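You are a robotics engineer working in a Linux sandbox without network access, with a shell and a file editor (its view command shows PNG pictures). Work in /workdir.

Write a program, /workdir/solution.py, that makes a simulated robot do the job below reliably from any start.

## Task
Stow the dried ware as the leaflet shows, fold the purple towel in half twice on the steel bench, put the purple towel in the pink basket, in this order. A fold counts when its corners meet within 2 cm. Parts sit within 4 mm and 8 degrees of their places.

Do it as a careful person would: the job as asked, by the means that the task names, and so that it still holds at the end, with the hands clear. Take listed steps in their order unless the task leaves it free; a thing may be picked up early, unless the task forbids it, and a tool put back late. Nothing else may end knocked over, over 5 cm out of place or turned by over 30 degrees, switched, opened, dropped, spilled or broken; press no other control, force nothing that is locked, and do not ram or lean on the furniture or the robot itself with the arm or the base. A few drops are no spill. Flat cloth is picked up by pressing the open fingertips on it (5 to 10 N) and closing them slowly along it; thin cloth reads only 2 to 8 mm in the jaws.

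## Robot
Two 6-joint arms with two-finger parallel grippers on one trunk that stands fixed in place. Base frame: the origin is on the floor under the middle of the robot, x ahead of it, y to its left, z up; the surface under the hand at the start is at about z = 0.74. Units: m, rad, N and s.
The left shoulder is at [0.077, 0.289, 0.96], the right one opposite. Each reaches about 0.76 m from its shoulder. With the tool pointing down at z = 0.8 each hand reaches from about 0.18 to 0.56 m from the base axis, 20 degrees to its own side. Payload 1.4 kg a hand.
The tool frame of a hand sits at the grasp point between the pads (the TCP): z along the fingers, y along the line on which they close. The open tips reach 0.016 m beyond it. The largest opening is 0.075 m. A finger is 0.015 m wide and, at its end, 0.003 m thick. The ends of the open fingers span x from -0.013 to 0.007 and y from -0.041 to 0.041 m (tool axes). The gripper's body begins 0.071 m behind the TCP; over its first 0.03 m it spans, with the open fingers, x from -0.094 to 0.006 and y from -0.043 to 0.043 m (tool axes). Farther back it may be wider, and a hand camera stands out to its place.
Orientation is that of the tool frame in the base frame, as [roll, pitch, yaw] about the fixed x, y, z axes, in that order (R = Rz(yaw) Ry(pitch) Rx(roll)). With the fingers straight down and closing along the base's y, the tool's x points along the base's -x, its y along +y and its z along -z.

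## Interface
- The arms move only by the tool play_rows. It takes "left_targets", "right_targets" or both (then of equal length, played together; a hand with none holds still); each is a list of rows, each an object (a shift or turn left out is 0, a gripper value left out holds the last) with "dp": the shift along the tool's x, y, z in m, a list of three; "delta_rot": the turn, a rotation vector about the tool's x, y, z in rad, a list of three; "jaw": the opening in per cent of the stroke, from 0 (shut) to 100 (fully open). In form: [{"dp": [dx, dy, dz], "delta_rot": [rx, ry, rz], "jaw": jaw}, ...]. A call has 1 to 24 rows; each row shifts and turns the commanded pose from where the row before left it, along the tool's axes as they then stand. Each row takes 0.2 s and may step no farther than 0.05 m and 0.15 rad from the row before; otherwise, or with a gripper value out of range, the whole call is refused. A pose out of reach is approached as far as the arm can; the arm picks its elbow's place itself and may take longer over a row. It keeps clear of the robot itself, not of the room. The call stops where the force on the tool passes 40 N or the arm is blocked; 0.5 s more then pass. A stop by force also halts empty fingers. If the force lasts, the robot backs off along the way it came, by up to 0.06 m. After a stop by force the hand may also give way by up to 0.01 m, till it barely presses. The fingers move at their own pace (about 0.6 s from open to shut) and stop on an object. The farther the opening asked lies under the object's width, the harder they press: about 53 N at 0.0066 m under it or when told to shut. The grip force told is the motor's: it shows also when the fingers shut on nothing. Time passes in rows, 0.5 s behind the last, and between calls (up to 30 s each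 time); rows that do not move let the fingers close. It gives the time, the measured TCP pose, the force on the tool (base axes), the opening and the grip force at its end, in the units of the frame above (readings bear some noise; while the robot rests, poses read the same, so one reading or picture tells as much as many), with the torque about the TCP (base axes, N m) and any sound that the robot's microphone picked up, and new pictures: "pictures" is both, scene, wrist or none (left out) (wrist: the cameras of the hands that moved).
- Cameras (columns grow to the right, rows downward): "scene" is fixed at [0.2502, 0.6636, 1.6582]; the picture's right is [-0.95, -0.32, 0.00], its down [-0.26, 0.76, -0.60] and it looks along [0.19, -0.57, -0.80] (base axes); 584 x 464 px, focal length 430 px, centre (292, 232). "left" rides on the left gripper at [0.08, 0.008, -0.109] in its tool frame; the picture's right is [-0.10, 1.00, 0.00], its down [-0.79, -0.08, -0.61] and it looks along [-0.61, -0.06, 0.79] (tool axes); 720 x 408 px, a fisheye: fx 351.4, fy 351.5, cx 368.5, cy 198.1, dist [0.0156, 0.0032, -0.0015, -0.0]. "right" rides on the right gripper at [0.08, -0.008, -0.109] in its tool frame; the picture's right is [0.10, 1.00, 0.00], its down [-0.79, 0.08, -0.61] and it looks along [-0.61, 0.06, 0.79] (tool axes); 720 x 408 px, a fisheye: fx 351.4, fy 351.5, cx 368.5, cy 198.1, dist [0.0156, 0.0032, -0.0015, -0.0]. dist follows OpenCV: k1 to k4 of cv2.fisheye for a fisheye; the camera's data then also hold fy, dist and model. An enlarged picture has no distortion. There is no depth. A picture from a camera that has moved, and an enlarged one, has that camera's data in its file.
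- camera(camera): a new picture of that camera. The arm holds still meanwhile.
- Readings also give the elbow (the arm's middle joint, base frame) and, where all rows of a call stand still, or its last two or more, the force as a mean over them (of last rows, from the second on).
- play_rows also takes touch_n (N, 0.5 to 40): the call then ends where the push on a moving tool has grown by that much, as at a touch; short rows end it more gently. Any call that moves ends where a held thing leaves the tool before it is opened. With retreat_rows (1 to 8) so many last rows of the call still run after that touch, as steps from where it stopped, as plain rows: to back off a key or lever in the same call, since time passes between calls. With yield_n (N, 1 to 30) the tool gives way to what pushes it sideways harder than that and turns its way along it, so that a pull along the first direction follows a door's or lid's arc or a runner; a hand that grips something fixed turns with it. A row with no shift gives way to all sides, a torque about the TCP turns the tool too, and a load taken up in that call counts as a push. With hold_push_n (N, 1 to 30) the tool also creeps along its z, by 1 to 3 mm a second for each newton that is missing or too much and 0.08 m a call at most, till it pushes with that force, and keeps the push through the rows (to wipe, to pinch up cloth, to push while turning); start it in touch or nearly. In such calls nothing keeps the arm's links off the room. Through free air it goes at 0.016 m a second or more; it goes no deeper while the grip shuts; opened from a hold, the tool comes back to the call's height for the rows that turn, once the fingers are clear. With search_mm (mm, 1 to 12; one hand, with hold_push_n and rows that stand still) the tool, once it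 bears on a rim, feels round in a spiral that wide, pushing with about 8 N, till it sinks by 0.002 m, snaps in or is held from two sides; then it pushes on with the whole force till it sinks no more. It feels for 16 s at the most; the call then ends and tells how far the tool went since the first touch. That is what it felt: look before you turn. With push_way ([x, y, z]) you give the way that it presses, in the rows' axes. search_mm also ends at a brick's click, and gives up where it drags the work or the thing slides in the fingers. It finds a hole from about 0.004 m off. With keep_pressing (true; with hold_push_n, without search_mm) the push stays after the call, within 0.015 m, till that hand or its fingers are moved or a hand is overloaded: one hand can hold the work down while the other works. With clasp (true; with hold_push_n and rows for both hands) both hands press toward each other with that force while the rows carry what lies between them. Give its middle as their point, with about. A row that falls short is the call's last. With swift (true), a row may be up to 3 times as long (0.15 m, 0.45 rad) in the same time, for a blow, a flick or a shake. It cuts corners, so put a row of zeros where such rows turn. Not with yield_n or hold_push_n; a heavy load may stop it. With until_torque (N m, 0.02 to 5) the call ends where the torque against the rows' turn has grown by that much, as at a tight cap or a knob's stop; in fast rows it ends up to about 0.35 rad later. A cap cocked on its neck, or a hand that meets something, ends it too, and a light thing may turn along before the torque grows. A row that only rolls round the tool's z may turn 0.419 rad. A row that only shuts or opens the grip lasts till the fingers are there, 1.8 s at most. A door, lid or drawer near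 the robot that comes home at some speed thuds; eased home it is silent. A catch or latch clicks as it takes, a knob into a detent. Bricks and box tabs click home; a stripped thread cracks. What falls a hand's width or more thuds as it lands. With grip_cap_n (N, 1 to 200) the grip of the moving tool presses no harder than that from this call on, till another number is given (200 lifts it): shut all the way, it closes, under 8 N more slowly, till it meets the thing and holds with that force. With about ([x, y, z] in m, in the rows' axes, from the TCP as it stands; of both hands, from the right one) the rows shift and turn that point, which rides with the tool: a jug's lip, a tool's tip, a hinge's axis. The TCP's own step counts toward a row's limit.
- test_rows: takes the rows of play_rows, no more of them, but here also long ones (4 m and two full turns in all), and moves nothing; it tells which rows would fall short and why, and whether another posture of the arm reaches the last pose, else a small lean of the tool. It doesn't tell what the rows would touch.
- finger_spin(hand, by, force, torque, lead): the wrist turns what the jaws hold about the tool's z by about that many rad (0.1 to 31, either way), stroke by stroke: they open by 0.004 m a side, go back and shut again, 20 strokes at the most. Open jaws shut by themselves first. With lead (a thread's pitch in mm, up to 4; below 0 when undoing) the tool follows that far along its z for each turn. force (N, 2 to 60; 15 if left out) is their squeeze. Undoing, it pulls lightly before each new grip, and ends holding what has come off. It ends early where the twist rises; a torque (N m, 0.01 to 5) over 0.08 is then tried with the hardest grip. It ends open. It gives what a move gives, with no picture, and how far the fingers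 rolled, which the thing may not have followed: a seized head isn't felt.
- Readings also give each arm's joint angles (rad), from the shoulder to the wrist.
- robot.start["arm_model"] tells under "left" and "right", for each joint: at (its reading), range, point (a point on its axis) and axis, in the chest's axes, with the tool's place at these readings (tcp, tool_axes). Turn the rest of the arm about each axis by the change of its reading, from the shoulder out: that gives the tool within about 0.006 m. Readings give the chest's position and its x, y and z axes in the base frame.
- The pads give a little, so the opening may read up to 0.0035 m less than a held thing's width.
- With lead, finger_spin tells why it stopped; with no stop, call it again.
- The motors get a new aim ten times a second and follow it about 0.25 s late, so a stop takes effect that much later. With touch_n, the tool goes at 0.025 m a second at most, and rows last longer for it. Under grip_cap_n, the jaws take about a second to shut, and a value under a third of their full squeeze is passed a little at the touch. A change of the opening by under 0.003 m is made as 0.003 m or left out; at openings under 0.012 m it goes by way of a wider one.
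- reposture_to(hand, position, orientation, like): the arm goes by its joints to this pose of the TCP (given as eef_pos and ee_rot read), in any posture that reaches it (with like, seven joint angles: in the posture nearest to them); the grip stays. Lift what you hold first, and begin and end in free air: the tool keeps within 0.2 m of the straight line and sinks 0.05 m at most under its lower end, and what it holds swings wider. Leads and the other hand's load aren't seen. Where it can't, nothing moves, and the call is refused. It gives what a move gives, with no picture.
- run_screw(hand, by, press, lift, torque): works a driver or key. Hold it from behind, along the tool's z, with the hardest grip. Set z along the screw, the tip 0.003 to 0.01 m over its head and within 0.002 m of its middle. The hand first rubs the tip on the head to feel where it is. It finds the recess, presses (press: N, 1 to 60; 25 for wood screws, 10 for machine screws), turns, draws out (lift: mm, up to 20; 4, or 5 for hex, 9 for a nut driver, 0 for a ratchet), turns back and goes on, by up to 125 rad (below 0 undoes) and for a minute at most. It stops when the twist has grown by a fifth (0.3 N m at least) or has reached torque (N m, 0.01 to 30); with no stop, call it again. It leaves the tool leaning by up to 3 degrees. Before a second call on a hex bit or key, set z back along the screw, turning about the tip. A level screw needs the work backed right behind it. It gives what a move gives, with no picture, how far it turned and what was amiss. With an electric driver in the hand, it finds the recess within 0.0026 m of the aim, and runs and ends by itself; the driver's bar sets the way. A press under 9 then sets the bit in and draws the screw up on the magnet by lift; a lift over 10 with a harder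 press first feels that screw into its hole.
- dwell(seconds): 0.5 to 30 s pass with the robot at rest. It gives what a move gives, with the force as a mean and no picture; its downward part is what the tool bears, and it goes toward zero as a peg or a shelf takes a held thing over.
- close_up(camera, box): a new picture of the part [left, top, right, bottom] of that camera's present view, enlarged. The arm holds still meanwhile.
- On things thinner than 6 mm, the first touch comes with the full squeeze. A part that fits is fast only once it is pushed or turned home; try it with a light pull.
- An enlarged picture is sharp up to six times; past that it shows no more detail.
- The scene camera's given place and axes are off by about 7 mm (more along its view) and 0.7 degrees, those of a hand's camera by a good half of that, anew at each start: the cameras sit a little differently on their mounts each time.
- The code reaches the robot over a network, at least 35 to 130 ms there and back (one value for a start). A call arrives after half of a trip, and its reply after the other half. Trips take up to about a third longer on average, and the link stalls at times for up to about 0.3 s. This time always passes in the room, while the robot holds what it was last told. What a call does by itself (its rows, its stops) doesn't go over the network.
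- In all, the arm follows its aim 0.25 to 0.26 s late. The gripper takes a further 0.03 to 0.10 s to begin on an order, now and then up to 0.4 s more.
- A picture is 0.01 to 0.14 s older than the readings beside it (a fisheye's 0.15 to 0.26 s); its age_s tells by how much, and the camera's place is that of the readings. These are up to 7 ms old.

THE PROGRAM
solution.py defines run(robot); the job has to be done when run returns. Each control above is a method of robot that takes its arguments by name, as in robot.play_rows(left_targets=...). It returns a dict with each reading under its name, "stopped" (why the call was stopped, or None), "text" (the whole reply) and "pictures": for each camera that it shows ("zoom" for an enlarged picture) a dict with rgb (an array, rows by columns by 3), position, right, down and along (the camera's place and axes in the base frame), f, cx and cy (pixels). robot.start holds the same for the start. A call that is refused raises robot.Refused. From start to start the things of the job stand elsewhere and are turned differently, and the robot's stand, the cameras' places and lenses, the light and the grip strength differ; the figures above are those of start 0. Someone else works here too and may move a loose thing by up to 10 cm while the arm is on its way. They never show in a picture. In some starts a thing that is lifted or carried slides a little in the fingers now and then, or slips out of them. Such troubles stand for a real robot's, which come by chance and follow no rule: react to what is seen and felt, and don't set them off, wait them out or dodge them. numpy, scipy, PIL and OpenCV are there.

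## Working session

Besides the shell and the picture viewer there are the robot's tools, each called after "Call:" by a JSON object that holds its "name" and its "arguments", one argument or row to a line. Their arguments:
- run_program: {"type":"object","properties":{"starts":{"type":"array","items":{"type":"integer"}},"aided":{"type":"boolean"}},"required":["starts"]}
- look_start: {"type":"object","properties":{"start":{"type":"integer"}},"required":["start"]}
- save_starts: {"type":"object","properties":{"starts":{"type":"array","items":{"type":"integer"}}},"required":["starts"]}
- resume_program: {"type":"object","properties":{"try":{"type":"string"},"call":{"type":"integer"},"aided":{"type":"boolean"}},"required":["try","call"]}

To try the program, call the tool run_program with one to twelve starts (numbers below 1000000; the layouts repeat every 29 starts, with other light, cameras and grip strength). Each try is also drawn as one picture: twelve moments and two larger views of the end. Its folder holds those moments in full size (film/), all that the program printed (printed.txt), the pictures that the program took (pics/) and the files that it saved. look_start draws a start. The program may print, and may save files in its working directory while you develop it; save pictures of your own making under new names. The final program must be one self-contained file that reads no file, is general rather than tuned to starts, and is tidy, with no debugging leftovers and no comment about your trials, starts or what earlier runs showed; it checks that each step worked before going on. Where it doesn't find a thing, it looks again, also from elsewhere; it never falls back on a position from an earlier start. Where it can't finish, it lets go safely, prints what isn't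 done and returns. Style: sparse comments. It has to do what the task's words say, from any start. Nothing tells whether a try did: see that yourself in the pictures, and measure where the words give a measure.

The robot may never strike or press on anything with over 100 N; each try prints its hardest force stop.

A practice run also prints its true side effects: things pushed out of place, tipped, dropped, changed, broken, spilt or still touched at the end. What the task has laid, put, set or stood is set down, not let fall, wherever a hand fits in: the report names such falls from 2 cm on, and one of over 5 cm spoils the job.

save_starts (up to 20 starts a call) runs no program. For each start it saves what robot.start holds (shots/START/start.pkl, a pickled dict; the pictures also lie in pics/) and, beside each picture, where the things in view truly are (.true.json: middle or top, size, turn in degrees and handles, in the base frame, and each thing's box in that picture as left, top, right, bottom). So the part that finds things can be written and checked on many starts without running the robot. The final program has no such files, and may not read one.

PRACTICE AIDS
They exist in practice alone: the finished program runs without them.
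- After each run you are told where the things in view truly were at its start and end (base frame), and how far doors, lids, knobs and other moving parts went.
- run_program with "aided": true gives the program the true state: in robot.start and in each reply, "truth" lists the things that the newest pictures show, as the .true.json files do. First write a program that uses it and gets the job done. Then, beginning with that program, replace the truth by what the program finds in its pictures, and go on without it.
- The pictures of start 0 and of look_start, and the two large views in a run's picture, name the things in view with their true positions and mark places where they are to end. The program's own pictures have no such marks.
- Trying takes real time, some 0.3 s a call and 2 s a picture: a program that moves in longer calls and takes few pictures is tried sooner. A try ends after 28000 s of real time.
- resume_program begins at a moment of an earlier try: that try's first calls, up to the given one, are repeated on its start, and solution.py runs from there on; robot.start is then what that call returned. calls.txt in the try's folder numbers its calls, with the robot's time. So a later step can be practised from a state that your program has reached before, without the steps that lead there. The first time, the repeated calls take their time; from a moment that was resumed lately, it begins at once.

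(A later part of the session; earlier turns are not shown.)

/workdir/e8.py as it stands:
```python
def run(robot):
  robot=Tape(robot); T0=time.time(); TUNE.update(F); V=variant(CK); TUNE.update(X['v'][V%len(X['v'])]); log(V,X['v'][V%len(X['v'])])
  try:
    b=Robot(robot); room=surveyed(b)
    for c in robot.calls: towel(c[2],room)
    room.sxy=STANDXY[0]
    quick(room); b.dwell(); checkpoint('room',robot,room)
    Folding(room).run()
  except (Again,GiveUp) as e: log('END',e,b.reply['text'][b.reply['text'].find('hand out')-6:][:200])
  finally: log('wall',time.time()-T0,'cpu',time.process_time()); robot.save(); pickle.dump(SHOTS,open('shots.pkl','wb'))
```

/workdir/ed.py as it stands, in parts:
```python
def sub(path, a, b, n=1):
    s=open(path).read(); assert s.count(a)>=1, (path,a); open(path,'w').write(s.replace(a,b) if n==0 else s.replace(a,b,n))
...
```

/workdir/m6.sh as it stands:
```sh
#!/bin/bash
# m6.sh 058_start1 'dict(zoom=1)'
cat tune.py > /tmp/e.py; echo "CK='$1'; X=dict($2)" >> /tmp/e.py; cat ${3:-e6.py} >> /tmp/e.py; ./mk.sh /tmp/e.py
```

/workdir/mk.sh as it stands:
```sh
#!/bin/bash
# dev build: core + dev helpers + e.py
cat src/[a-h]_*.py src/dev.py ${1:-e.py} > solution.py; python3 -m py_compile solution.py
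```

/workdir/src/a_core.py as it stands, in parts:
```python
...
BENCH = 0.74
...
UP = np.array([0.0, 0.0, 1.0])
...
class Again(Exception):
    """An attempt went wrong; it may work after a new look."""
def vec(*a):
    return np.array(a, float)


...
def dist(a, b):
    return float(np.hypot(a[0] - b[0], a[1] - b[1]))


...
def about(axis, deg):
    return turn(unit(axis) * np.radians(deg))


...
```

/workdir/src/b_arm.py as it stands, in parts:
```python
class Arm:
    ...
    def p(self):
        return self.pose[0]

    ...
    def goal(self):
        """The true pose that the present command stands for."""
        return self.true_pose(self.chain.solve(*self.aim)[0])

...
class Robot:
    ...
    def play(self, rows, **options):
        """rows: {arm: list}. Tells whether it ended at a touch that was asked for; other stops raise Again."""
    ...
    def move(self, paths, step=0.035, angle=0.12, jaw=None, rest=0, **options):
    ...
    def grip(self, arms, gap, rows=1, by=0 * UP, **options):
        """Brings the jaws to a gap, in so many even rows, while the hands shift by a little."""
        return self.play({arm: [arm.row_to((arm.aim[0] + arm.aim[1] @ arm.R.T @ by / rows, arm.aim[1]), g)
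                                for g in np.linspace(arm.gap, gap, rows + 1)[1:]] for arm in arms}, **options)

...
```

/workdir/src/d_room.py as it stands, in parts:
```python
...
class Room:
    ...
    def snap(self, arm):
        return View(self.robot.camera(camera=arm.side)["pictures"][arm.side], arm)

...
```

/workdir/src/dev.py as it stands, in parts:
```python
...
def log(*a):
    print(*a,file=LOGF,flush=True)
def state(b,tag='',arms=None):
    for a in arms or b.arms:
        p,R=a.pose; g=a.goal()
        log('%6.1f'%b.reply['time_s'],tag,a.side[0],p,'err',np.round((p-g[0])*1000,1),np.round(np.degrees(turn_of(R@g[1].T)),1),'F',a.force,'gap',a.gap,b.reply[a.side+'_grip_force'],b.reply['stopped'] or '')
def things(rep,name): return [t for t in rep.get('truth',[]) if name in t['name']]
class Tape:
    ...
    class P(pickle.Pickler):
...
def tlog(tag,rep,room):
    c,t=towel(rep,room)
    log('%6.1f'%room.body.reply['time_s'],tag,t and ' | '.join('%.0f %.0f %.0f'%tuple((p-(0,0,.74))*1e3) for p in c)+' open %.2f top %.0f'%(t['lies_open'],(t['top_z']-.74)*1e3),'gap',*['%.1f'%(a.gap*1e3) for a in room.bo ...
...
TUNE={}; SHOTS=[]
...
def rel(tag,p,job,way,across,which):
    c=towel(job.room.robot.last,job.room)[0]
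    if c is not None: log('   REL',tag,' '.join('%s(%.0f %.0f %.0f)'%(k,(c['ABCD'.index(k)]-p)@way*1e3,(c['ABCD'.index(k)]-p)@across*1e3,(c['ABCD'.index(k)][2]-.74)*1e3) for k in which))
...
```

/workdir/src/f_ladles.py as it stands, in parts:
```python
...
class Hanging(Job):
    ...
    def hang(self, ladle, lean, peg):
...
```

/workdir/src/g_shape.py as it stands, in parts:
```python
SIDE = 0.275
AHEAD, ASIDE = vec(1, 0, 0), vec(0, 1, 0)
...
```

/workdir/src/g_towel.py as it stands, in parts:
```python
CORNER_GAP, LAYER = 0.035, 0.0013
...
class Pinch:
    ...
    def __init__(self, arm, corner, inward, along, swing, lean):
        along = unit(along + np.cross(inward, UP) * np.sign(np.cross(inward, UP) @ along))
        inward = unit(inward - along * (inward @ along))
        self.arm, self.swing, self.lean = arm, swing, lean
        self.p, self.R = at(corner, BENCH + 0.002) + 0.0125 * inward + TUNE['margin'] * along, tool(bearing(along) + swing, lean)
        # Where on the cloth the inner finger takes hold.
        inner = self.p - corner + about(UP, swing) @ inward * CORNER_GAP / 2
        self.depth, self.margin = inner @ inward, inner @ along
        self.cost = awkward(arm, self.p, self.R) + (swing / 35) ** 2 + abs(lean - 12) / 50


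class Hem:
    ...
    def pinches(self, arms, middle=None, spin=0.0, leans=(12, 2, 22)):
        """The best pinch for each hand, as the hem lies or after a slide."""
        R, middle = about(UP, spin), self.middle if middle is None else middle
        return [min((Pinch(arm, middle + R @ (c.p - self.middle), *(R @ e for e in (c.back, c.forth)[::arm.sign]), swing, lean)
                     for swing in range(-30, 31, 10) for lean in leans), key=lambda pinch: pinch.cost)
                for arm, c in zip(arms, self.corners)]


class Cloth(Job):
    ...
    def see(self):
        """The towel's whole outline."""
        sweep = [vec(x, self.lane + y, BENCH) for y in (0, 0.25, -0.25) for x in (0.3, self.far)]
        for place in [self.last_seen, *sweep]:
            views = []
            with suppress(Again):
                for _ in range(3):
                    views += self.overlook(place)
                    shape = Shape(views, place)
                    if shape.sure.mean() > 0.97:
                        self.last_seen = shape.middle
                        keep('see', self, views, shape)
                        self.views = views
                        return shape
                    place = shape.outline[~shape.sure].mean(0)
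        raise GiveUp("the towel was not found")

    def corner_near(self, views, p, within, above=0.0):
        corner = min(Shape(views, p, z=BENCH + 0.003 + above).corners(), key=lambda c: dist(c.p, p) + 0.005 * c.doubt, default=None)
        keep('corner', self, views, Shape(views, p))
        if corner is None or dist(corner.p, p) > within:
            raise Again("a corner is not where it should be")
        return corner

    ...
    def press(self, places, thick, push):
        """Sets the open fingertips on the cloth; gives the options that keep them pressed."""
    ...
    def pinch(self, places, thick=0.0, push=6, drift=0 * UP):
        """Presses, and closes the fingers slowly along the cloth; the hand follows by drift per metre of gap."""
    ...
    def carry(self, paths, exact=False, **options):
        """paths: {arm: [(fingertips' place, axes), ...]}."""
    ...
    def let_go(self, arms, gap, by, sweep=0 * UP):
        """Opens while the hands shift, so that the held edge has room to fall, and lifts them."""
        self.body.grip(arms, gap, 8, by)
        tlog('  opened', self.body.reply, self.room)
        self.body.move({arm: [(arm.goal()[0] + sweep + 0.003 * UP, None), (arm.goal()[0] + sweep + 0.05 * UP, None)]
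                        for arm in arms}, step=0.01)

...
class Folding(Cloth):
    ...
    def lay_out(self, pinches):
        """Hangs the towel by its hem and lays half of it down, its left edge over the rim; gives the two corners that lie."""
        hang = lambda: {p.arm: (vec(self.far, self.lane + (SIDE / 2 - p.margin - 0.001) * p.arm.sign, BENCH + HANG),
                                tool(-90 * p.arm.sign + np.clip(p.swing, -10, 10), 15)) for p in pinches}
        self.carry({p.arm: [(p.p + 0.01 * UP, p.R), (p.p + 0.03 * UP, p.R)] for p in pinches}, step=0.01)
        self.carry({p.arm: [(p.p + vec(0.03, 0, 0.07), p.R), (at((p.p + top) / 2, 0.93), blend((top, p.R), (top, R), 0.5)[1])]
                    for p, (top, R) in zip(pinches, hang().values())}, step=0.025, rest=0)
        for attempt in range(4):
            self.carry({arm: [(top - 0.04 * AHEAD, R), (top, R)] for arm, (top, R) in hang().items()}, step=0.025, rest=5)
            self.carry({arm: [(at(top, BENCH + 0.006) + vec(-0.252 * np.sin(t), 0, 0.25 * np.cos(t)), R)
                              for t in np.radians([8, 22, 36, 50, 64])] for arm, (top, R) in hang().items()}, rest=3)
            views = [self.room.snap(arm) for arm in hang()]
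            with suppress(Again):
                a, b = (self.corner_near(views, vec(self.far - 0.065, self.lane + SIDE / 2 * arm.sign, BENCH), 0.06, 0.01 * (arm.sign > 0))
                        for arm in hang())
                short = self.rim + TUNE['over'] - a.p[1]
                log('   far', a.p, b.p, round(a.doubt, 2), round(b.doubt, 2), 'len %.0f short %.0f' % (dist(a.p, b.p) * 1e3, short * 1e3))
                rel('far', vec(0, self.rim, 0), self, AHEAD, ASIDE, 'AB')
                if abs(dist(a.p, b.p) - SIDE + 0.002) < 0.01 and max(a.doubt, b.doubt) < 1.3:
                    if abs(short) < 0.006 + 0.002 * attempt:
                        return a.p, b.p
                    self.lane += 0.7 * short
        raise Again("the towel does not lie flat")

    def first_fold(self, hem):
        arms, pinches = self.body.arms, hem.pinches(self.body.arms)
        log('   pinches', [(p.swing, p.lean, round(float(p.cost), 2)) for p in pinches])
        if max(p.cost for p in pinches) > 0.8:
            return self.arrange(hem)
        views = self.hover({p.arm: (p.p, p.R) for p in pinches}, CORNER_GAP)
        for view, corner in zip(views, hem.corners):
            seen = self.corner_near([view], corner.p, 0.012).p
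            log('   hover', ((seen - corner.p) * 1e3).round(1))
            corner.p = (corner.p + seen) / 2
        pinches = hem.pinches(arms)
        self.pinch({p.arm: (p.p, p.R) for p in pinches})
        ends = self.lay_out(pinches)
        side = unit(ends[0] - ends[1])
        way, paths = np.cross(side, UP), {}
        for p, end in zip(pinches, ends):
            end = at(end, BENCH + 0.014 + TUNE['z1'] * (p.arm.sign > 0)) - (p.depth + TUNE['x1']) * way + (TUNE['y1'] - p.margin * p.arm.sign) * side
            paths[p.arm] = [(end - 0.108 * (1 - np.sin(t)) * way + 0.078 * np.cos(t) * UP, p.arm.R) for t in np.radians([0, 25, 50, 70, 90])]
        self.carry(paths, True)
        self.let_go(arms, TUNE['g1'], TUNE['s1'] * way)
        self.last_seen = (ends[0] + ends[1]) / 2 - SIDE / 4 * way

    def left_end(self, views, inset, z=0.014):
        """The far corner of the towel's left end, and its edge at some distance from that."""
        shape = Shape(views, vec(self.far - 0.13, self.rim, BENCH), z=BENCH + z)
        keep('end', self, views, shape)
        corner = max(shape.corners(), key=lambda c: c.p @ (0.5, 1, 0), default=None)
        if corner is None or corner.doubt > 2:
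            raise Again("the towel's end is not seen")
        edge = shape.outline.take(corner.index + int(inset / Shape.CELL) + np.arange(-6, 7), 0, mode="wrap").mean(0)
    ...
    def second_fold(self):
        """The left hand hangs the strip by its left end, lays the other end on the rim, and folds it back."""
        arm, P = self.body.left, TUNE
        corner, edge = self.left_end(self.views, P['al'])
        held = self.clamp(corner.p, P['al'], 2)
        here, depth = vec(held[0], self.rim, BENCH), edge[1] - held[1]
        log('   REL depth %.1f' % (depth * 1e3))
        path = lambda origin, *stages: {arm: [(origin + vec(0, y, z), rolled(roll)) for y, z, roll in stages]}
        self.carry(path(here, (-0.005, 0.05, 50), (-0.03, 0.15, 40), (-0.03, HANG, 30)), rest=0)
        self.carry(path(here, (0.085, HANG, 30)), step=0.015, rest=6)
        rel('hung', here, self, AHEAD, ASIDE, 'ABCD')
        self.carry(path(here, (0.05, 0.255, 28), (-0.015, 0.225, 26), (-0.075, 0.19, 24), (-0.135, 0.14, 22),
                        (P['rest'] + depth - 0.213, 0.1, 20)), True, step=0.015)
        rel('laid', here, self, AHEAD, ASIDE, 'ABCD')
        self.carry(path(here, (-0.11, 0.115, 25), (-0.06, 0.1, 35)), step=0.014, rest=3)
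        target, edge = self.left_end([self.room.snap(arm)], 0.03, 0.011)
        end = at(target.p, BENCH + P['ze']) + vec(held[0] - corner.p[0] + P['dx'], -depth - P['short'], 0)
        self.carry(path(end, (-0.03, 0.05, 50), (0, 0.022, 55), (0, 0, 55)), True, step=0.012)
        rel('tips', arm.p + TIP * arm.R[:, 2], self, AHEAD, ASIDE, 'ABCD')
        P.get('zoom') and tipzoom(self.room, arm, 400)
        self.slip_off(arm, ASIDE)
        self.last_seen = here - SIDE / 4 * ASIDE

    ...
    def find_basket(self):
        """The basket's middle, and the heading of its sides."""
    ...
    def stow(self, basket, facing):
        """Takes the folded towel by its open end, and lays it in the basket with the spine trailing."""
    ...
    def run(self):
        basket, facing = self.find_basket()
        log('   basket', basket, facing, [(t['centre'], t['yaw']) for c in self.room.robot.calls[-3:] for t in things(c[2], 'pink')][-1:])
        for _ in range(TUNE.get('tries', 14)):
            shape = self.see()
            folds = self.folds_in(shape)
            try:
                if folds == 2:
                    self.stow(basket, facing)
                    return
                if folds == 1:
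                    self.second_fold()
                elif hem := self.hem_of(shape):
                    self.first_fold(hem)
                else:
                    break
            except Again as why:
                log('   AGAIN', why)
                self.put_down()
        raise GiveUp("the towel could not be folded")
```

```bash
cd /workdir && for s in 2 4 1; do echo == $s; sed -n '/basket \[/,$p' runs/066_start$s/log.txt | grep -v basket | head -32 | cut -c1-190; done
```

```text
== 2
 126.4 see 373 -126 1 | 345 -31 1 | 236 5 2 | 278 -243 5 open 0.45 top 54 gap 0.0 0.0
   GAPS 
   box [ 0.3018 -0.116   0.74  ] 93 0.24301432073116302 0.19546964764595032 fill 0.659
   hems [1.2, 2.79, 3.29]
   pinches [(30, 12, 0.73), (0, 12, 0.07)]
   hover [-2.1  1.2  0. ]
   hover [ 0.3 -0.5  0. ]
 143.8 pinched 371 -129 1 | 345 -31 1 | 241 2 7 | 282 -236 4 open 0.40 top 54 gap 4.3 2.5
   far [0.3967 0.1907 0.753 ] [ 0.4301 -0.0662  0.743 ] 1.19 0.4 len 259 short -16
   REL far A(428 -222 3) B(400 48 6)
   far [0.3976 0.1922 0.753 ] [ 0.4286 -0.0671  0.743 ] 1.23 0.7 len 261 short -17
   REL far A(428 -222 3) B(402 49 6)
   far [0.3974 0.1943 0.753 ] [ 0.4278 -0.0659  0.743 ] 1.0 0.51 len 262 short -20
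   REL far A(427 -221 2) B(400 51 6)
   far [0.3953 0.194  0.753 ] [ 0.4294 -0.0653  0.743 ] 1.23 0.45 len 262 short -19
   REL far A(429 -220 2) B(400 51 6)
   AGAIN the towel does not lie flat
 200.3   opened 419 -67 2 | 400 207 6 | 243 175 28 | 268 -77 31 open 0.66 top 32 gap 39.7 40.0
 210.5 see 420 -67 2 | 401 207 6 | 344 182 12 | 286 -84 8 open 0.66 top 25 gap 0.0 0.0
   GAPS BC(-57 -25 6)
   box [0.3181 0.0611 0.74  ] 91 0.284210741519928 0.1969507336616516 fill 0.871
   hems [2.55, 4.51, 12.9]
   pinches [(-20, 2, 0.69), (0, 2, 9.8)]
slide [0.322  0.0602 0.743 ] [0.3967 0.0075 0.743 ] 90.0 0.0 left -135 0
 223.0   pressed 420 -67 2 | 401 207 6 | 344 182 11 | 286 -84 8 open 0.66 top 25 gap 75.0 0.0
 235.1 see 501 36 2 | 249 108 3 | 267 46 7 | 504 -55 8 open 0.63 top 33 gap 0.0 0.0
   GAPS BC(18 -62 4)
   box [0.3774 0.0089 0.74  ] 167 0.28963401913642883 0.18465688824653625 fill 0.861
   hems [2.73, 5.04, 13.34]
   pinches [(-30, 2, 5.6), (-20, 2, 0.72)]
slide [0.3754 0.0052 0.743 ] [0.4003 0.0576 0.743 ] -56.6359498156728 0.0 left -75 0
 245.7   pressed 501 36 2 | 249 108 3 | 267 46 7 | 504 -55 8 open 0.63 top 33 gap 75.0 0.0
== 4
 132.8 see 361 -222 1 | 333 -126 1 | 224 -90 2 | 266 -338 5 open 0.45 top 54 gap 0.0 0.0
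   GAPS 
   box [ 0.2913 -0.2133  0.74  ] 93 0.24361282587051392 0.19623441994190216 fill 0.657
   hems [1.11, 2.63, 3.45]
   pinches [(30, 12, 1.76), (-20, 2, 0.61)]
slide [ 0.2879 -0.2052  0.743 ] [ 0.3414 -0.0765  0.743 ] -9.989138907545623 0.0 right -45 0
 145.8   pressed 364 -221 1 | 333 -125 1 | 220 -91 2 | 267 -338 5 open 0.45 top 38 gap 0.0 74.5
 156.6 see 417 -107 1 | 398 -9 1 | 258 28 2 | 324 -225 5 open 0.48 top 41 gap 0.0 0.0
   GAPS 
   box [ 0.3518 -0.0967  0.74  ] 93 0.2508704662322998 0.20550428330898285 fill 0.664
   hems [0.93, 2.53, 3.11]
   pinches [(0, 12, 0.0), (-10, 12, 0.08)]
   hover [-3.5  1.2  0. ]
   hover [0.4 0.6 0. ]
 171.0 pinched 415 -109 1 | 398 -9 1 | 275 23 2 | 333 -220 3 open 0.44 top 45 gap 3.0 3.0
   far [0.4124 0.0735 0.753 ] [ 0.4019 -0.1961  0.743 ] 0.51 0.49 len 270 short 4
   REL far A(401 -256 2) B(414 17 11)
 187.1   carried 408 -197 2 | 419 75 9 | 367 76 15 | 348 -197 12 open 0.51 top 30 gap 2.7 2.7
 191.4   opened 410 -198 2 | 426 72 13 | 411 66 40 | 400 -202 21 open 0.51 top 40 gap 44.8 45.6
 197.2 see 410 -198 2 | 426 72 13 | 423 68 30 | 405 -204 10 open 0.51 top 30 gap 0.0 0.0
   GAPS AD(-5 -6 8) BC(-3 -4 17)
   box [ 0.3495 -0.0624  0.74  ] 86 0.2762812674045563 0.14217600226402283 fill 0.944
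   REL end [424.3  13.4] edge 18.9 doubt 0.73
   REL true A(410 -257 2) B(426 13 13) C(423 9 30) D(405 -263 10)
   REL before A(48 -257 2) B(64 13 13) C(61 9 30) D(43 -263 10)
   REL in [ 0.  10.   6.2] [2.3 1.2 1.5]
   REL under A(48 -257 2) B(63 13 10) C(59 9 32) D(43 -263 10)
   REL shut A(51 -230 2) B(57 23 5) C(61 21 11) D(46 -231 10)
   REL gap 3.5 [-2.6  2.3 12.9]
   REL depth 16.6
   REL hung A(63 84 25) B(61 121 286) C(73 96 295) D(49 67 23)
 229.1   carried 419 97 7 | 419 -91 100 | 427 -119 102 | 416 89 5 open 0.39 top 115 gap 3.5 0.0
== 1
 134.3 see 401 -126 1 | 373 -30 1 | 264 6 2 | 306 -242 5 open 0.45 top 54 gap 0.0 0.0
   GAPS 
   box [ 0.3307 -0.1159  0.74  ] 93 0.24387238919734955 0.19642774760723114 fill 0.654
   hems [1.42, 3.24, 11.99]
   pinches [(0, 12, 0.0), (-10, 12, 0.11)]
   hover [-2.4  0.7  0. ]
   hover [ 0.7 -0.1  0. ]
 146.6 pinched 400 -127 1 | 373 -30 1 | 278 -3 2 | 315 -237 3 open 0.41 top 55 gap 3.0 2.6
   far [0.4346 0.159  0.753 ] [ 0.4204 -0.1001  0.743 ] 0.97 0.73 len 260 short 15
   REL far A(417 -255 2) B(431 17 9)
   far [0.4369 0.1508 0.753 ] [ 0.4305 -0.0977  0.743 ] 1.2 0.61 len 249 short 23
   REL far A(428 -250 2) B(431 23 6)
   far [0.4377 0.1474 0.753 ] [ 0.4335 -0.0943  0.743 ] 0.97 0.21 len 242 short 26
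   REL far A(432 -248 2) B(431 25 5)
   far [0.4348 0.147  0.753 ] [ 0.4275 -0.0953  0.743 ] 1.05 0.5 len 242 short 27
   REL far A(427 -249 2) B(429 24 5)
   AGAIN the towel does not lie flat
 204.0   opened 421 -90 2 | 426 183 5 | 265 190 32 | 272 -82 29 open 0.76 top 32 gap 39.6 40.3
 214.5 see 421 -90 2 | 426 183 5 | 279 192 25 | 283 -86 11 open 0.76 top 25 gap 0.0 0.0
   GAPS 
   box [0.3238 0.0496 0.74  ] 90 0.2763095200061798 0.21282052993774414 fill 0.948
   hems [2.57, 2.61, 4.56]
   pinches [(-20, 2, 0.69), (0, 2, 9.86)]
slide [0.3224 0.0509 0.743 ] [0.4077 0.0946 0.743 ] -90.0 0.0 left -45 0
 226.2   pressed 421 -90 2 | 426 183 5 | 280 192 23 | 284 -86 10 open 0.76 top 23 gap 74.6 0.0
 240.0 see 313 -43 2 | 533 106 1 | 465 204 10 | 272 85 10 open 0.61 top 46 gap 0.0 0.0
   GAPS 
   box [0.3913 0.0964 0.74  ] 30 0.2708885073661804 0.2108764350414276 fill 0.758
   hems [2.45, 6.15, 11.75]
   pinches [(0, 12, 0.0), (0, 2, 10.03)]
slide [0.3936 0.0885 0.743 ] [0.382  0.0521 0.743 ] -90.0 0.0 left -45 0
 251.2   pressed 313 -43 2 | 533 106 1 | 465 204 10 | 271 85 10 open 0.61 top 47 gap 74.9 0.0
```

```bash
cd /workdir && for d in runs/05[7-9]* runs/06*; do l=$(grep -E "GAPS" $d/log.txt 2>/dev/null | sed 's/ *GAPS //' | grep -v '^$' | head -3 | tr '\n' ';'); [ -n "$l" ] && echo "${d:5} $(head -1 $d/log.txt | cut -c1-60) :: $l" | cut -c1-260; done; ls runs | tail -40 | tr '\n' ' '; for d in runs/049*; do grep -E "GAPS" $d/log.txt | sed 's/ *GAPS //' | grep -v '^$' | head -1; done
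```

```text
057_start14   91.9 see 391 -253 2 | 396 23 1 | 394 24 12 | 391 -254 11 o :: AD(0 -1 9) BC(-2 1 11);BC(0 1 4) BD(-15 31 8) CD(-15 30 4);
059_start1 rim 0.1564858666360037 0.48 0.03498586663600367 :: AD(6 -3 7) BC(12 3 9);
060_start1  754.8 see 422 -110 2 | 439 157 14 | 451 160 23 | 428 -113 9 :: AD(6 -3 7) BC(12 3 9);AB(-13 -10 11) AC(-3 -17 4) AD(7 -2 4) BC(10 -7 -7) BD(20 8 -7) CD(10 15 0);
061_start1    basket [0.6735 0.2743 0.74  ] 176.36759185773377 [0.2102  :: AD(6 -3 7) BC(12 3 9);AB(4 12 13) AC(16 4 5) AD(8 -2 4) BC(12 -8 -8) BD(4 -14 -9) CD(-8 -6 -1);
062_start1  754.8 see 422 -110 2 | 439 157 14 | 451 160 23 | 428 -113 9 :: AD(6 -3 7) BC(12 3 9);AB(-12 -10 5) AC(1 -11 14) AD(3 -13 -1) BC(13 -1 9) BD(15 -3 -6) CD(2 -2 -15);
063_start1  754.8 see 422 -110 2 | 439 157 14 | 451 160 23 | 428 -113 9 :: AD(6 -3 7) BC(12 3 9);AB(-5 -13 6) AC(7 -16 17) AD(2 -13 -5) BC(12 -3 11) BD(7 0 -11) CD(-5 3 -22);
064_start1  754.7 see 422 -110 2 | 439 157 14 | 451 160 23 | 428 -113 9 :: AD(6 -3 7) BC(12 3 9);
065_start4 {'zoom': 1} rim 0.05970073161347231 :: AD(0 -9 5) BC(16 -4 1);AD(0 -9 5) BC(18 -7 5);AB(-29 -13 11);
066_start0 5 {'x1': 0.008, 'z1': 0.004, 'margin': 0.03} :: BC(-59 34 19);
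066_start1 4 {'x1': 0.011} :: AD(5 12 -18) BC(12 6 -13);
066_start2 0 {'x1': 0.005} :: BC(-57 -25 6);BC(18 -62 4);BC(45 10 30);
066_start4 1 {'x1': 0.011} :: AD(-5 -6 8) BC(-3 -4 17);AB(-7 2 4) AC(-4 -2 14) AD(-3 -8 -1) BC(3 -4 10) BD(4 -10 -5) CD(1 -6 -15);
066_start9 3 {'x1': 0.005} :: AD(-2 14 -18) BC(9 9 -12);
049_start15 049_start2 049_start3 049_start4 049_start6 049_start9 050_start29 050_start30 050_start31 050_start34 050_start35 050_start36 050_start38 050_start41 051_start14 052_start14 053_start14 054_start14 055_start14 056_start14 057_start14 058_start0 058_start1 058_start2 058_start4 058_start6 058_start9 059_start1 060_start1 061_start1 062_start1 063_start1 064_start1 065_start4 066_start0 066_start1 066_start2 066_start4 066_start6 066_start9 AD(2 -2 9) BC(-1 1 11)
AD(1 -1 9) BC(-2 3 14)
AD(0 -1 9) BC(-2 1 11)
AD(1 -1 9) BC(2 -1 10)
AD(8 1 9) BC(10 -2 10)
AD(0 -4 9) BC(1 -1 11)
AD(1 -4 9) BC(2 -1 12)
AD(-2 -3 9) BC(8 -3 10)
AD(-1 -2 8) BC(2 0 13)
```

```bash
cd /workdir && for r in 062_start1 063_start1 066_start4 066_start9; do echo == $r; grep -E "REL (before|in|under|shut|gap|depth|hung|laid|tips|end|true|down|left)|CYC" runs/$r/log.txt | sed 's/^ *REL //' | cut -c1-120; done
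```

```text
== 062_start1
before A(24 -266 2) B(41 1 14) C(53 4 23) D(30 -269 9)
in [1.7 7.7 8. ] [ 0.  -0.7 -0.6]
under A(24 -266 2) B(41 0 15) C(53 3 24) D(30 -269 9)
shut A(24 -266 2) B(41 3 14) C(53 3 27) D(30 -270 9)
gap 3.0 [ 4.4  1.2 20.1]
hung A(71 92 24) B(41 112 290) C(54 89 305) D(62 67 28)
laid A(62 76 15) B(42 -118 115) C(56 -140 117) D(56 51 5)
tips A(49 20 7) B(35 10 14) C(50 9 23) D(52 7 5)
== 063_start1
before A(24 -266 2) B(41 1 14) C(53 4 23) D(30 -269 9)
in [1.6 9.1 7.6] [ 0.1  3.3 -2.6]
under A(24 -266 2) B(41 0 15) C(53 3 23) D(30 -269 9)
shut A(24 -266 2) B(41 3 14) C(53 3 26) D(30 -270 9)
gap 2.6 [ 4.   1.5 19.3]
hung A(74 80 27) B(43 89 292) C(55 66 306) D(66 48 29)
laid A(70 26 9) B(44 -191 103) C(57 -202 106) D(73 13 6)
tips A(45 18 14) B(37 5 23) C(50 2 31) D(47 6 8)
CYC before B(-5 -13 6) C(7 -16 17) D(2 -13 -5) top 46 MAX 24
before A(43 26 12) B(38 13 18) C(50 10 29) D(45 13 7)
in [1.3 8.5 7.4] [ 1.8 -1.  -2.8]
under A(43 25 16) B(38 12 19) C(50 9 29) D(45 13 8)
shut A(43 21 29) B(38 7 28) C(50 5 35) D(44 14 16)
gap 5.3 [ 3.5  2.6 21. ]
CYC shut   B(-5 -14 -1) C(7 -16 6) D(1 -7 -13) top 47 MAX 22
CYC up     B(-5 -12 -3) C(7 -16 4) D(2 -7 -9) top 203 MAX 18
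down A(-43 44 32) B(-31 40 28) C(-29 51 36) D(-40 45 16)
CYC down   B(-3 -12 -4) C(8 -14 4) D(1 -3 -16) top 36 MAX 24
CYC open   B(-1 -12 -5) C(10 -11 -3) D(1 -8 -15) top 32 MAX 17
left A(-57 43 8) B(-43 42 11) C(-42 53 18) D(-44 45 5)
CYC after  B(-1 -14 3) C(10 -14 10) D(3 -13 -3) top 32 MAX 20
== 066_start4
end [424.3  13.4] edge 18.9 doubt 0.73
true A(410 -257 2) B(426 13 13) C(423 9 30) D(405 -263 10)
before A(48 -257 2) B(64 13 13) C(61 9 30) D(43 -263 10)
in [ 0.  10.   6.2] [2.3 1.2 1.5]
under A(48 -257 2) B(63 13 10) C(59 9 32) D(43 -263 10)
shut A(51 -230 2) B(57 23 5) C(61 21 11) D(46 -231 10)
gap 3.5 [-2.6  2.3 12.9]
depth 16.6
hung A(63 84 25) B(61 121 286) C(73 96 295) D(49 67 23)
laid A(58 31 8) B(62 -152 105) C(70 -178 107) D(55 23 5)
end [413.9  28.2] edge 25.0 doubt 0.55
true A(418 31 8) B(418 -29 87) C(422 -35 86) D(415 23 5)
tips A(69 22 8) B(59 25 16) C(64 19 23) D(66 14 5)
CYC before B(-7 2 4) C(-4 -2 14) D(-3 -8 -1) top 27 MAX 16
end [414.8  31.6] edge 29.9 doubt 0.41
true A(420 29 6) B(413 31 10) C(416 27 20) D(417 21 5)
before A(50 29 6) B(43 31 10) C(46 27 20) D(47 21 5)
in [-0.9  8.1  6.6] [1.2 3.2 2.2]
under A(48 21 5) B(40 22 8) C(49 18 27) D(45 14 5)
shut A(33 25 7) B(31 25 13) C(48 21 20) D(45 16 5)
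gap 5.1 [-2.2  0.4 17.2]
CYC up     B(8 -4 15) C(31 -19 45) D(40 21 -141) top 197 MAX 190
down A(-50 51 5) B(-53 61 27) C(-48 74 36) D(-21 48 5)
left A(-52 51 5) B(-54 72 23) C(-50 80 26) D(-23 48 5)
CYC after  B(21 3 18) C(29 -2 21) D(-3 -29 0) top 36 MAX 47
== 066_start9
end [427.   20.5] edge 21.8 doubt 0.92
true A(429 10 27) B(406 -261 13) C(415 -252 1) D(427 24 9)
before A(64 10 27) B(41 -261 13) C(50 -252 1) D(62 24 9)
in [0.4 9.  5.3] [ 0.3 -1.7  1.9]
under A(65 7 29) B(41 -261 13) C(50 -252 1) D(59 22 8)
shut A(66 8 28) B(41 -261 13) C(50 -252 1) D(53 22 5)
gap 3.2 [ 0.3 -2.2 17.1]
depth 24.0
hung A(74 90 297) B(50 58 28) C(60 70 32) D(43 125 273)
laid A(75 -175 108) B(59 25 5) C(63 27 9) D(47 -134 94)
end [429.5  24.6] edge 23.0 doubt 0.59
true A(433 -41 92) B(424 25 5) C(428 27 9) D(402 -19 71)
tips A(64 12 30) B(54 27 5) C(58 28 8) D(48 24 13)
```

```bash
cd /workdir && grep -H "wall\|checkpoint" runs/066*/log.txt; grep -H "wall" runs/058*/log.txt runs/050*/log.txt; tail -3 runs/066_start4/calls.txt; cat runs/066_start4/printed.txt | tail -20; nproc; free -m
```

```text
runs/066_start0/log.txt:checkpoint room 57
runs/066_start0/log.txt:wall 459.3515589237213 cpu 25.58382294
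runs/066_start1/log.txt:checkpoint room 58
runs/066_start1/log.txt:wall 700.6209163665771 cpu 33.487967511
runs/066_start2/log.txt:checkpoint room 56
runs/066_start2/log.txt:wall 681.913233757019 cpu 31.503815626
runs/066_start4/log.txt:checkpoint room 58
runs/066_start4/log.txt:wall 559.4702668190002 cpu 26.042163758
runs/066_start6/log.txt:checkpoint room 60
runs/066_start6/log.txt:wall 510.7766659259796 cpu 30.982150127
runs/066_start9/log.txt:checkpoint room 58
runs/066_start9/log.txt:wall 682.2113149166107 cpu 32.470873922
runs/058_start0/log.txt:wall 1009.9955208301544 cpu 84.199912329
runs/058_start1/log.txt:wall 1022.0574135780334 cpu 83.901338161
runs/058_start2/log.txt:wall 915.1883347034454 cpu 80.831142913
runs/058_start4/log.txt:wall 966.4147474765778 cpu 83.535309548
runs/058_start6/log.txt:wall 1068.2751190662384 cpu 91.063930626
runs/058_start9/log.txt:wall 1039.0983397960663 cpu 89.256756089
runs/050_start29/log.txt:wall 883.9345469474792 cpu 99.52945069 242.18
runs/050_start30/log.txt:wall 824.1839072704315 cpu 95.152747797 246.12
runs/050_start31/log.txt:wall 846.1846332550049 cpu 99.099669012 250.3
runs/050_start34/log.txt:wall 795.7511787414551 cpu 96.149536473 242.552
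runs/050_start35/log.txt:wall 837.7249400615692 cpu 100.175502261 240.48
runs/050_start36/log.txt:wall 800.9614593982697 cpu 92.446784223 245.848
runs/050_start38/log.txt:wall 763.6477618217468 cpu 92.842833376 243.044
runs/050_start41/log.txt:wall 799.1390671730042 cpu 91.348283159 251.448
140 286.1 s play_rows
141 287.5 s play_rows
142 289.3 s play_rows
2
               total        used        free      shared  buff/cache   available
Mem:            3984         359        3485          13         379        3624
Swap:              0           0           0
```

```bash
cd /workdir && cat ed.py && cp src/g_towel.py old_g_towel_066.py && cat > /tmp/p.py <<'E'
from ed import *
F='src/g_towel.py'
sub(F,"""+ 0.0125 * inward + TUNE['margin'] * along""","""+ TUNE['pin'] * inward + TUNE['margin'] * along""")
sub(F,"""about(UP, swing) @ inward * CORNER_GAP / 2""","""about(UP, swing) @ inward * TUNE['cgap'] / 2""")
sub(F,"""for swing in range(-30, 31, 10) for lean""","""for swing in range(-20, 21, 10) for lean""")
sub(F,"""            views = [self.room.snap(arm) for arm in hang()]
            with suppress(Again):
                a, b = (self.corner_near(views, vec(self.far - 0.065, self.lane + SIDE / 2 * arm.sign, BENCH), 0.06, 0.01 * (arm.sign > 0))
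                        for arm in hang())
""","""            with suppress(Again):
                a, b = (self.corner_near([self.room.snap(arm)], vec(self.far - 0.06, self.lane + SIDE / 2 * arm.sign, BENCH), 0.06,
                                         0.006 * (arm.sign > 0)) for arm in hang())
                a.p[1] += 0.003
""")
sub(F,"""                if abs(dist(a.p, b.p) - SIDE + 0.002) < 0.01 and max(a.doubt, b.doubt) < 1.3:
                    if abs(short) < 0.006 + 0.002 * attempt:
                        return a.p, b.p
                    self.lane += 0.7 * short
""","""                flat = abs(dist(a.p, b.p) - SIDE) < 0.012 and max(a.doubt, b.doubt) < 1.3
                if flat and abs(short) < 0.004 + 0.001 * attempt:
                    return a.p, b.p
                self.lane += 0.8 * (short if flat else self.rim + TUNE['over'] - SIDE + 0.003 - b.p[1])
""")
sub(F,"""for p in pinches}, CORNER_GAP)""","""for p in pinches}, TUNE['cgap'])""")
sub(F,"""        self.pinch({p.arm: (p.p, p.R) for p in pinches})
""","""        self.pinch({p.arm: (p.p, p.R) for p in pinches})
        if max(arm.gap for arm in arms) > 3 * LAYER:
            raise Again("too much cloth is in the fingers")
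""")
sub(F,"""        self.carry(paths, True)
        self.let_go(arms, TUNE['g1'], TUNE['s1'] * way)
""","""        self.carry(paths, True)
        if TUNE['mode'] == 'free':
            self.let_go(arms, TUNE['g1'], TUNE['s1'] * way)
        else:
            options = self.press({arm: (path[-1][0] - 0.012 * UP, about(side, TUNE['tip']) @ path[-1][1]) for arm, path in paths.items()}, 0.002, TUNE['push'])
            tlog('  pressed', self.body.reply, self.room); state(self.body)
            self.body.grip(arms, TUNE['g1'], 10, way * (TUNE['g1'] - 0.003) / 2, **options)
            self.body.play({arm: [{}] * 2 for arm in arms}, **options)
            tlog('  opened', self.body.reply, self.room); state(self.body)
            self.body.move({arm: [(arm.goal()[0] + 0.05 * UP, None)] for arm in arms}, step=0.01)
""")
sub(F,"""        self.carry(path(here, (0.05, 0.255, 28), (-0.015, 0.225, 26), (-0.075, 0.19, 24), (-0.135, 0.14, 22),
                        (P['rest'] + depth - 0.213, 0.1, 20)), True, step=0.015)
        rel('laid', here, self, AHEAD, ASIDE, 'ABCD')
        self.carry(path(here, (-0.11, 0.115, 25), (-0.06, 0.1, 35)), step=0.014, rest=3)
        target, edge = self.left_end([self.room.snap(arm)], 0.03, 0.011)
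""","""        self.carry(path(here, (0.05, 0.255, 28), (-0.015, 0.225, 26), (-0.075, 0.19, 24), (-0.135, 0.14, 22)), step=0.015, rest=0)
        drawn = P['rest'] + depth - 0.219
        for _ in range(3):
            self.carry(path(here, (drawn, 0.1, 20)), True, step=0.015)
            rel('laid', here, self, AHEAD, ASIDE, 'ABCD')
            self.carry(path(here, (-0.11, 0.115, 25), (-0.06, 0.1, 35)), step=0.014, rest=3)
            target, edge = self.left_end([self.room.snap(arm)], P['al3'], 0.011)
            excess = edge[1] - self.rim - P['rest']
            if excess < 0.003:
                break
            drawn -= excess
""")
sub(F,"""        basket, facing = self.find_basket()
        log('   basket', basket, facing, [(t['centre'], t['yaw']) for c in self.room.robot.calls[-3:] for t in things(c[2], 'pink')][-1:])
""","")
sub(F,"""                    self.stow(basket, facing)
""","""                    self.stow(*self.find_basket())
""")
E
python3 /tmp/p.py; cat > tune.py <<'E'
F=dict(zoom=0,tries=6,over=.011,x1=.009,y1=.0005,z1=.008,g1=.045,s1=.021,margin=.014,roll=64,roll2=52,z=.0065,z2=.014,out=.009,out2=.003,al=.062,rest=.016,ze=.028,short=.006,dx=0,al3=.045,pin=.0125,cgap=.035,mode='free',tip=0,push=4)
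E
./m6.sh q67 "v=[dict(),dict(mode='p',pin=.021,cgap=.03,g1=.03,x1=.002),dict(mode='p',tip=-10,x1=.002),dict(mode='p',pin=.019,cgap=.024,g1=.026,x1=.002)]" e8.py; python3 -c "
from off import *
print(about(vec(0,1,0),-10)@vec(1,0,0))"
```

```text
def sub(path, a, b, n=1):
    s=open(path).read(); assert s.count(a)>=1, (path,a); open(path,'w').write(s.replace(a,b) if n==0 else s.replace(a,b,n))
def between(path, a, b, new):
    s=open(path).read(); i=s.index(a); j=len(s) if b is None else s.index(b,i); open(path,'w').write(s[:i]+new+s[j:])
[0.9848 0.     0.1736]
```

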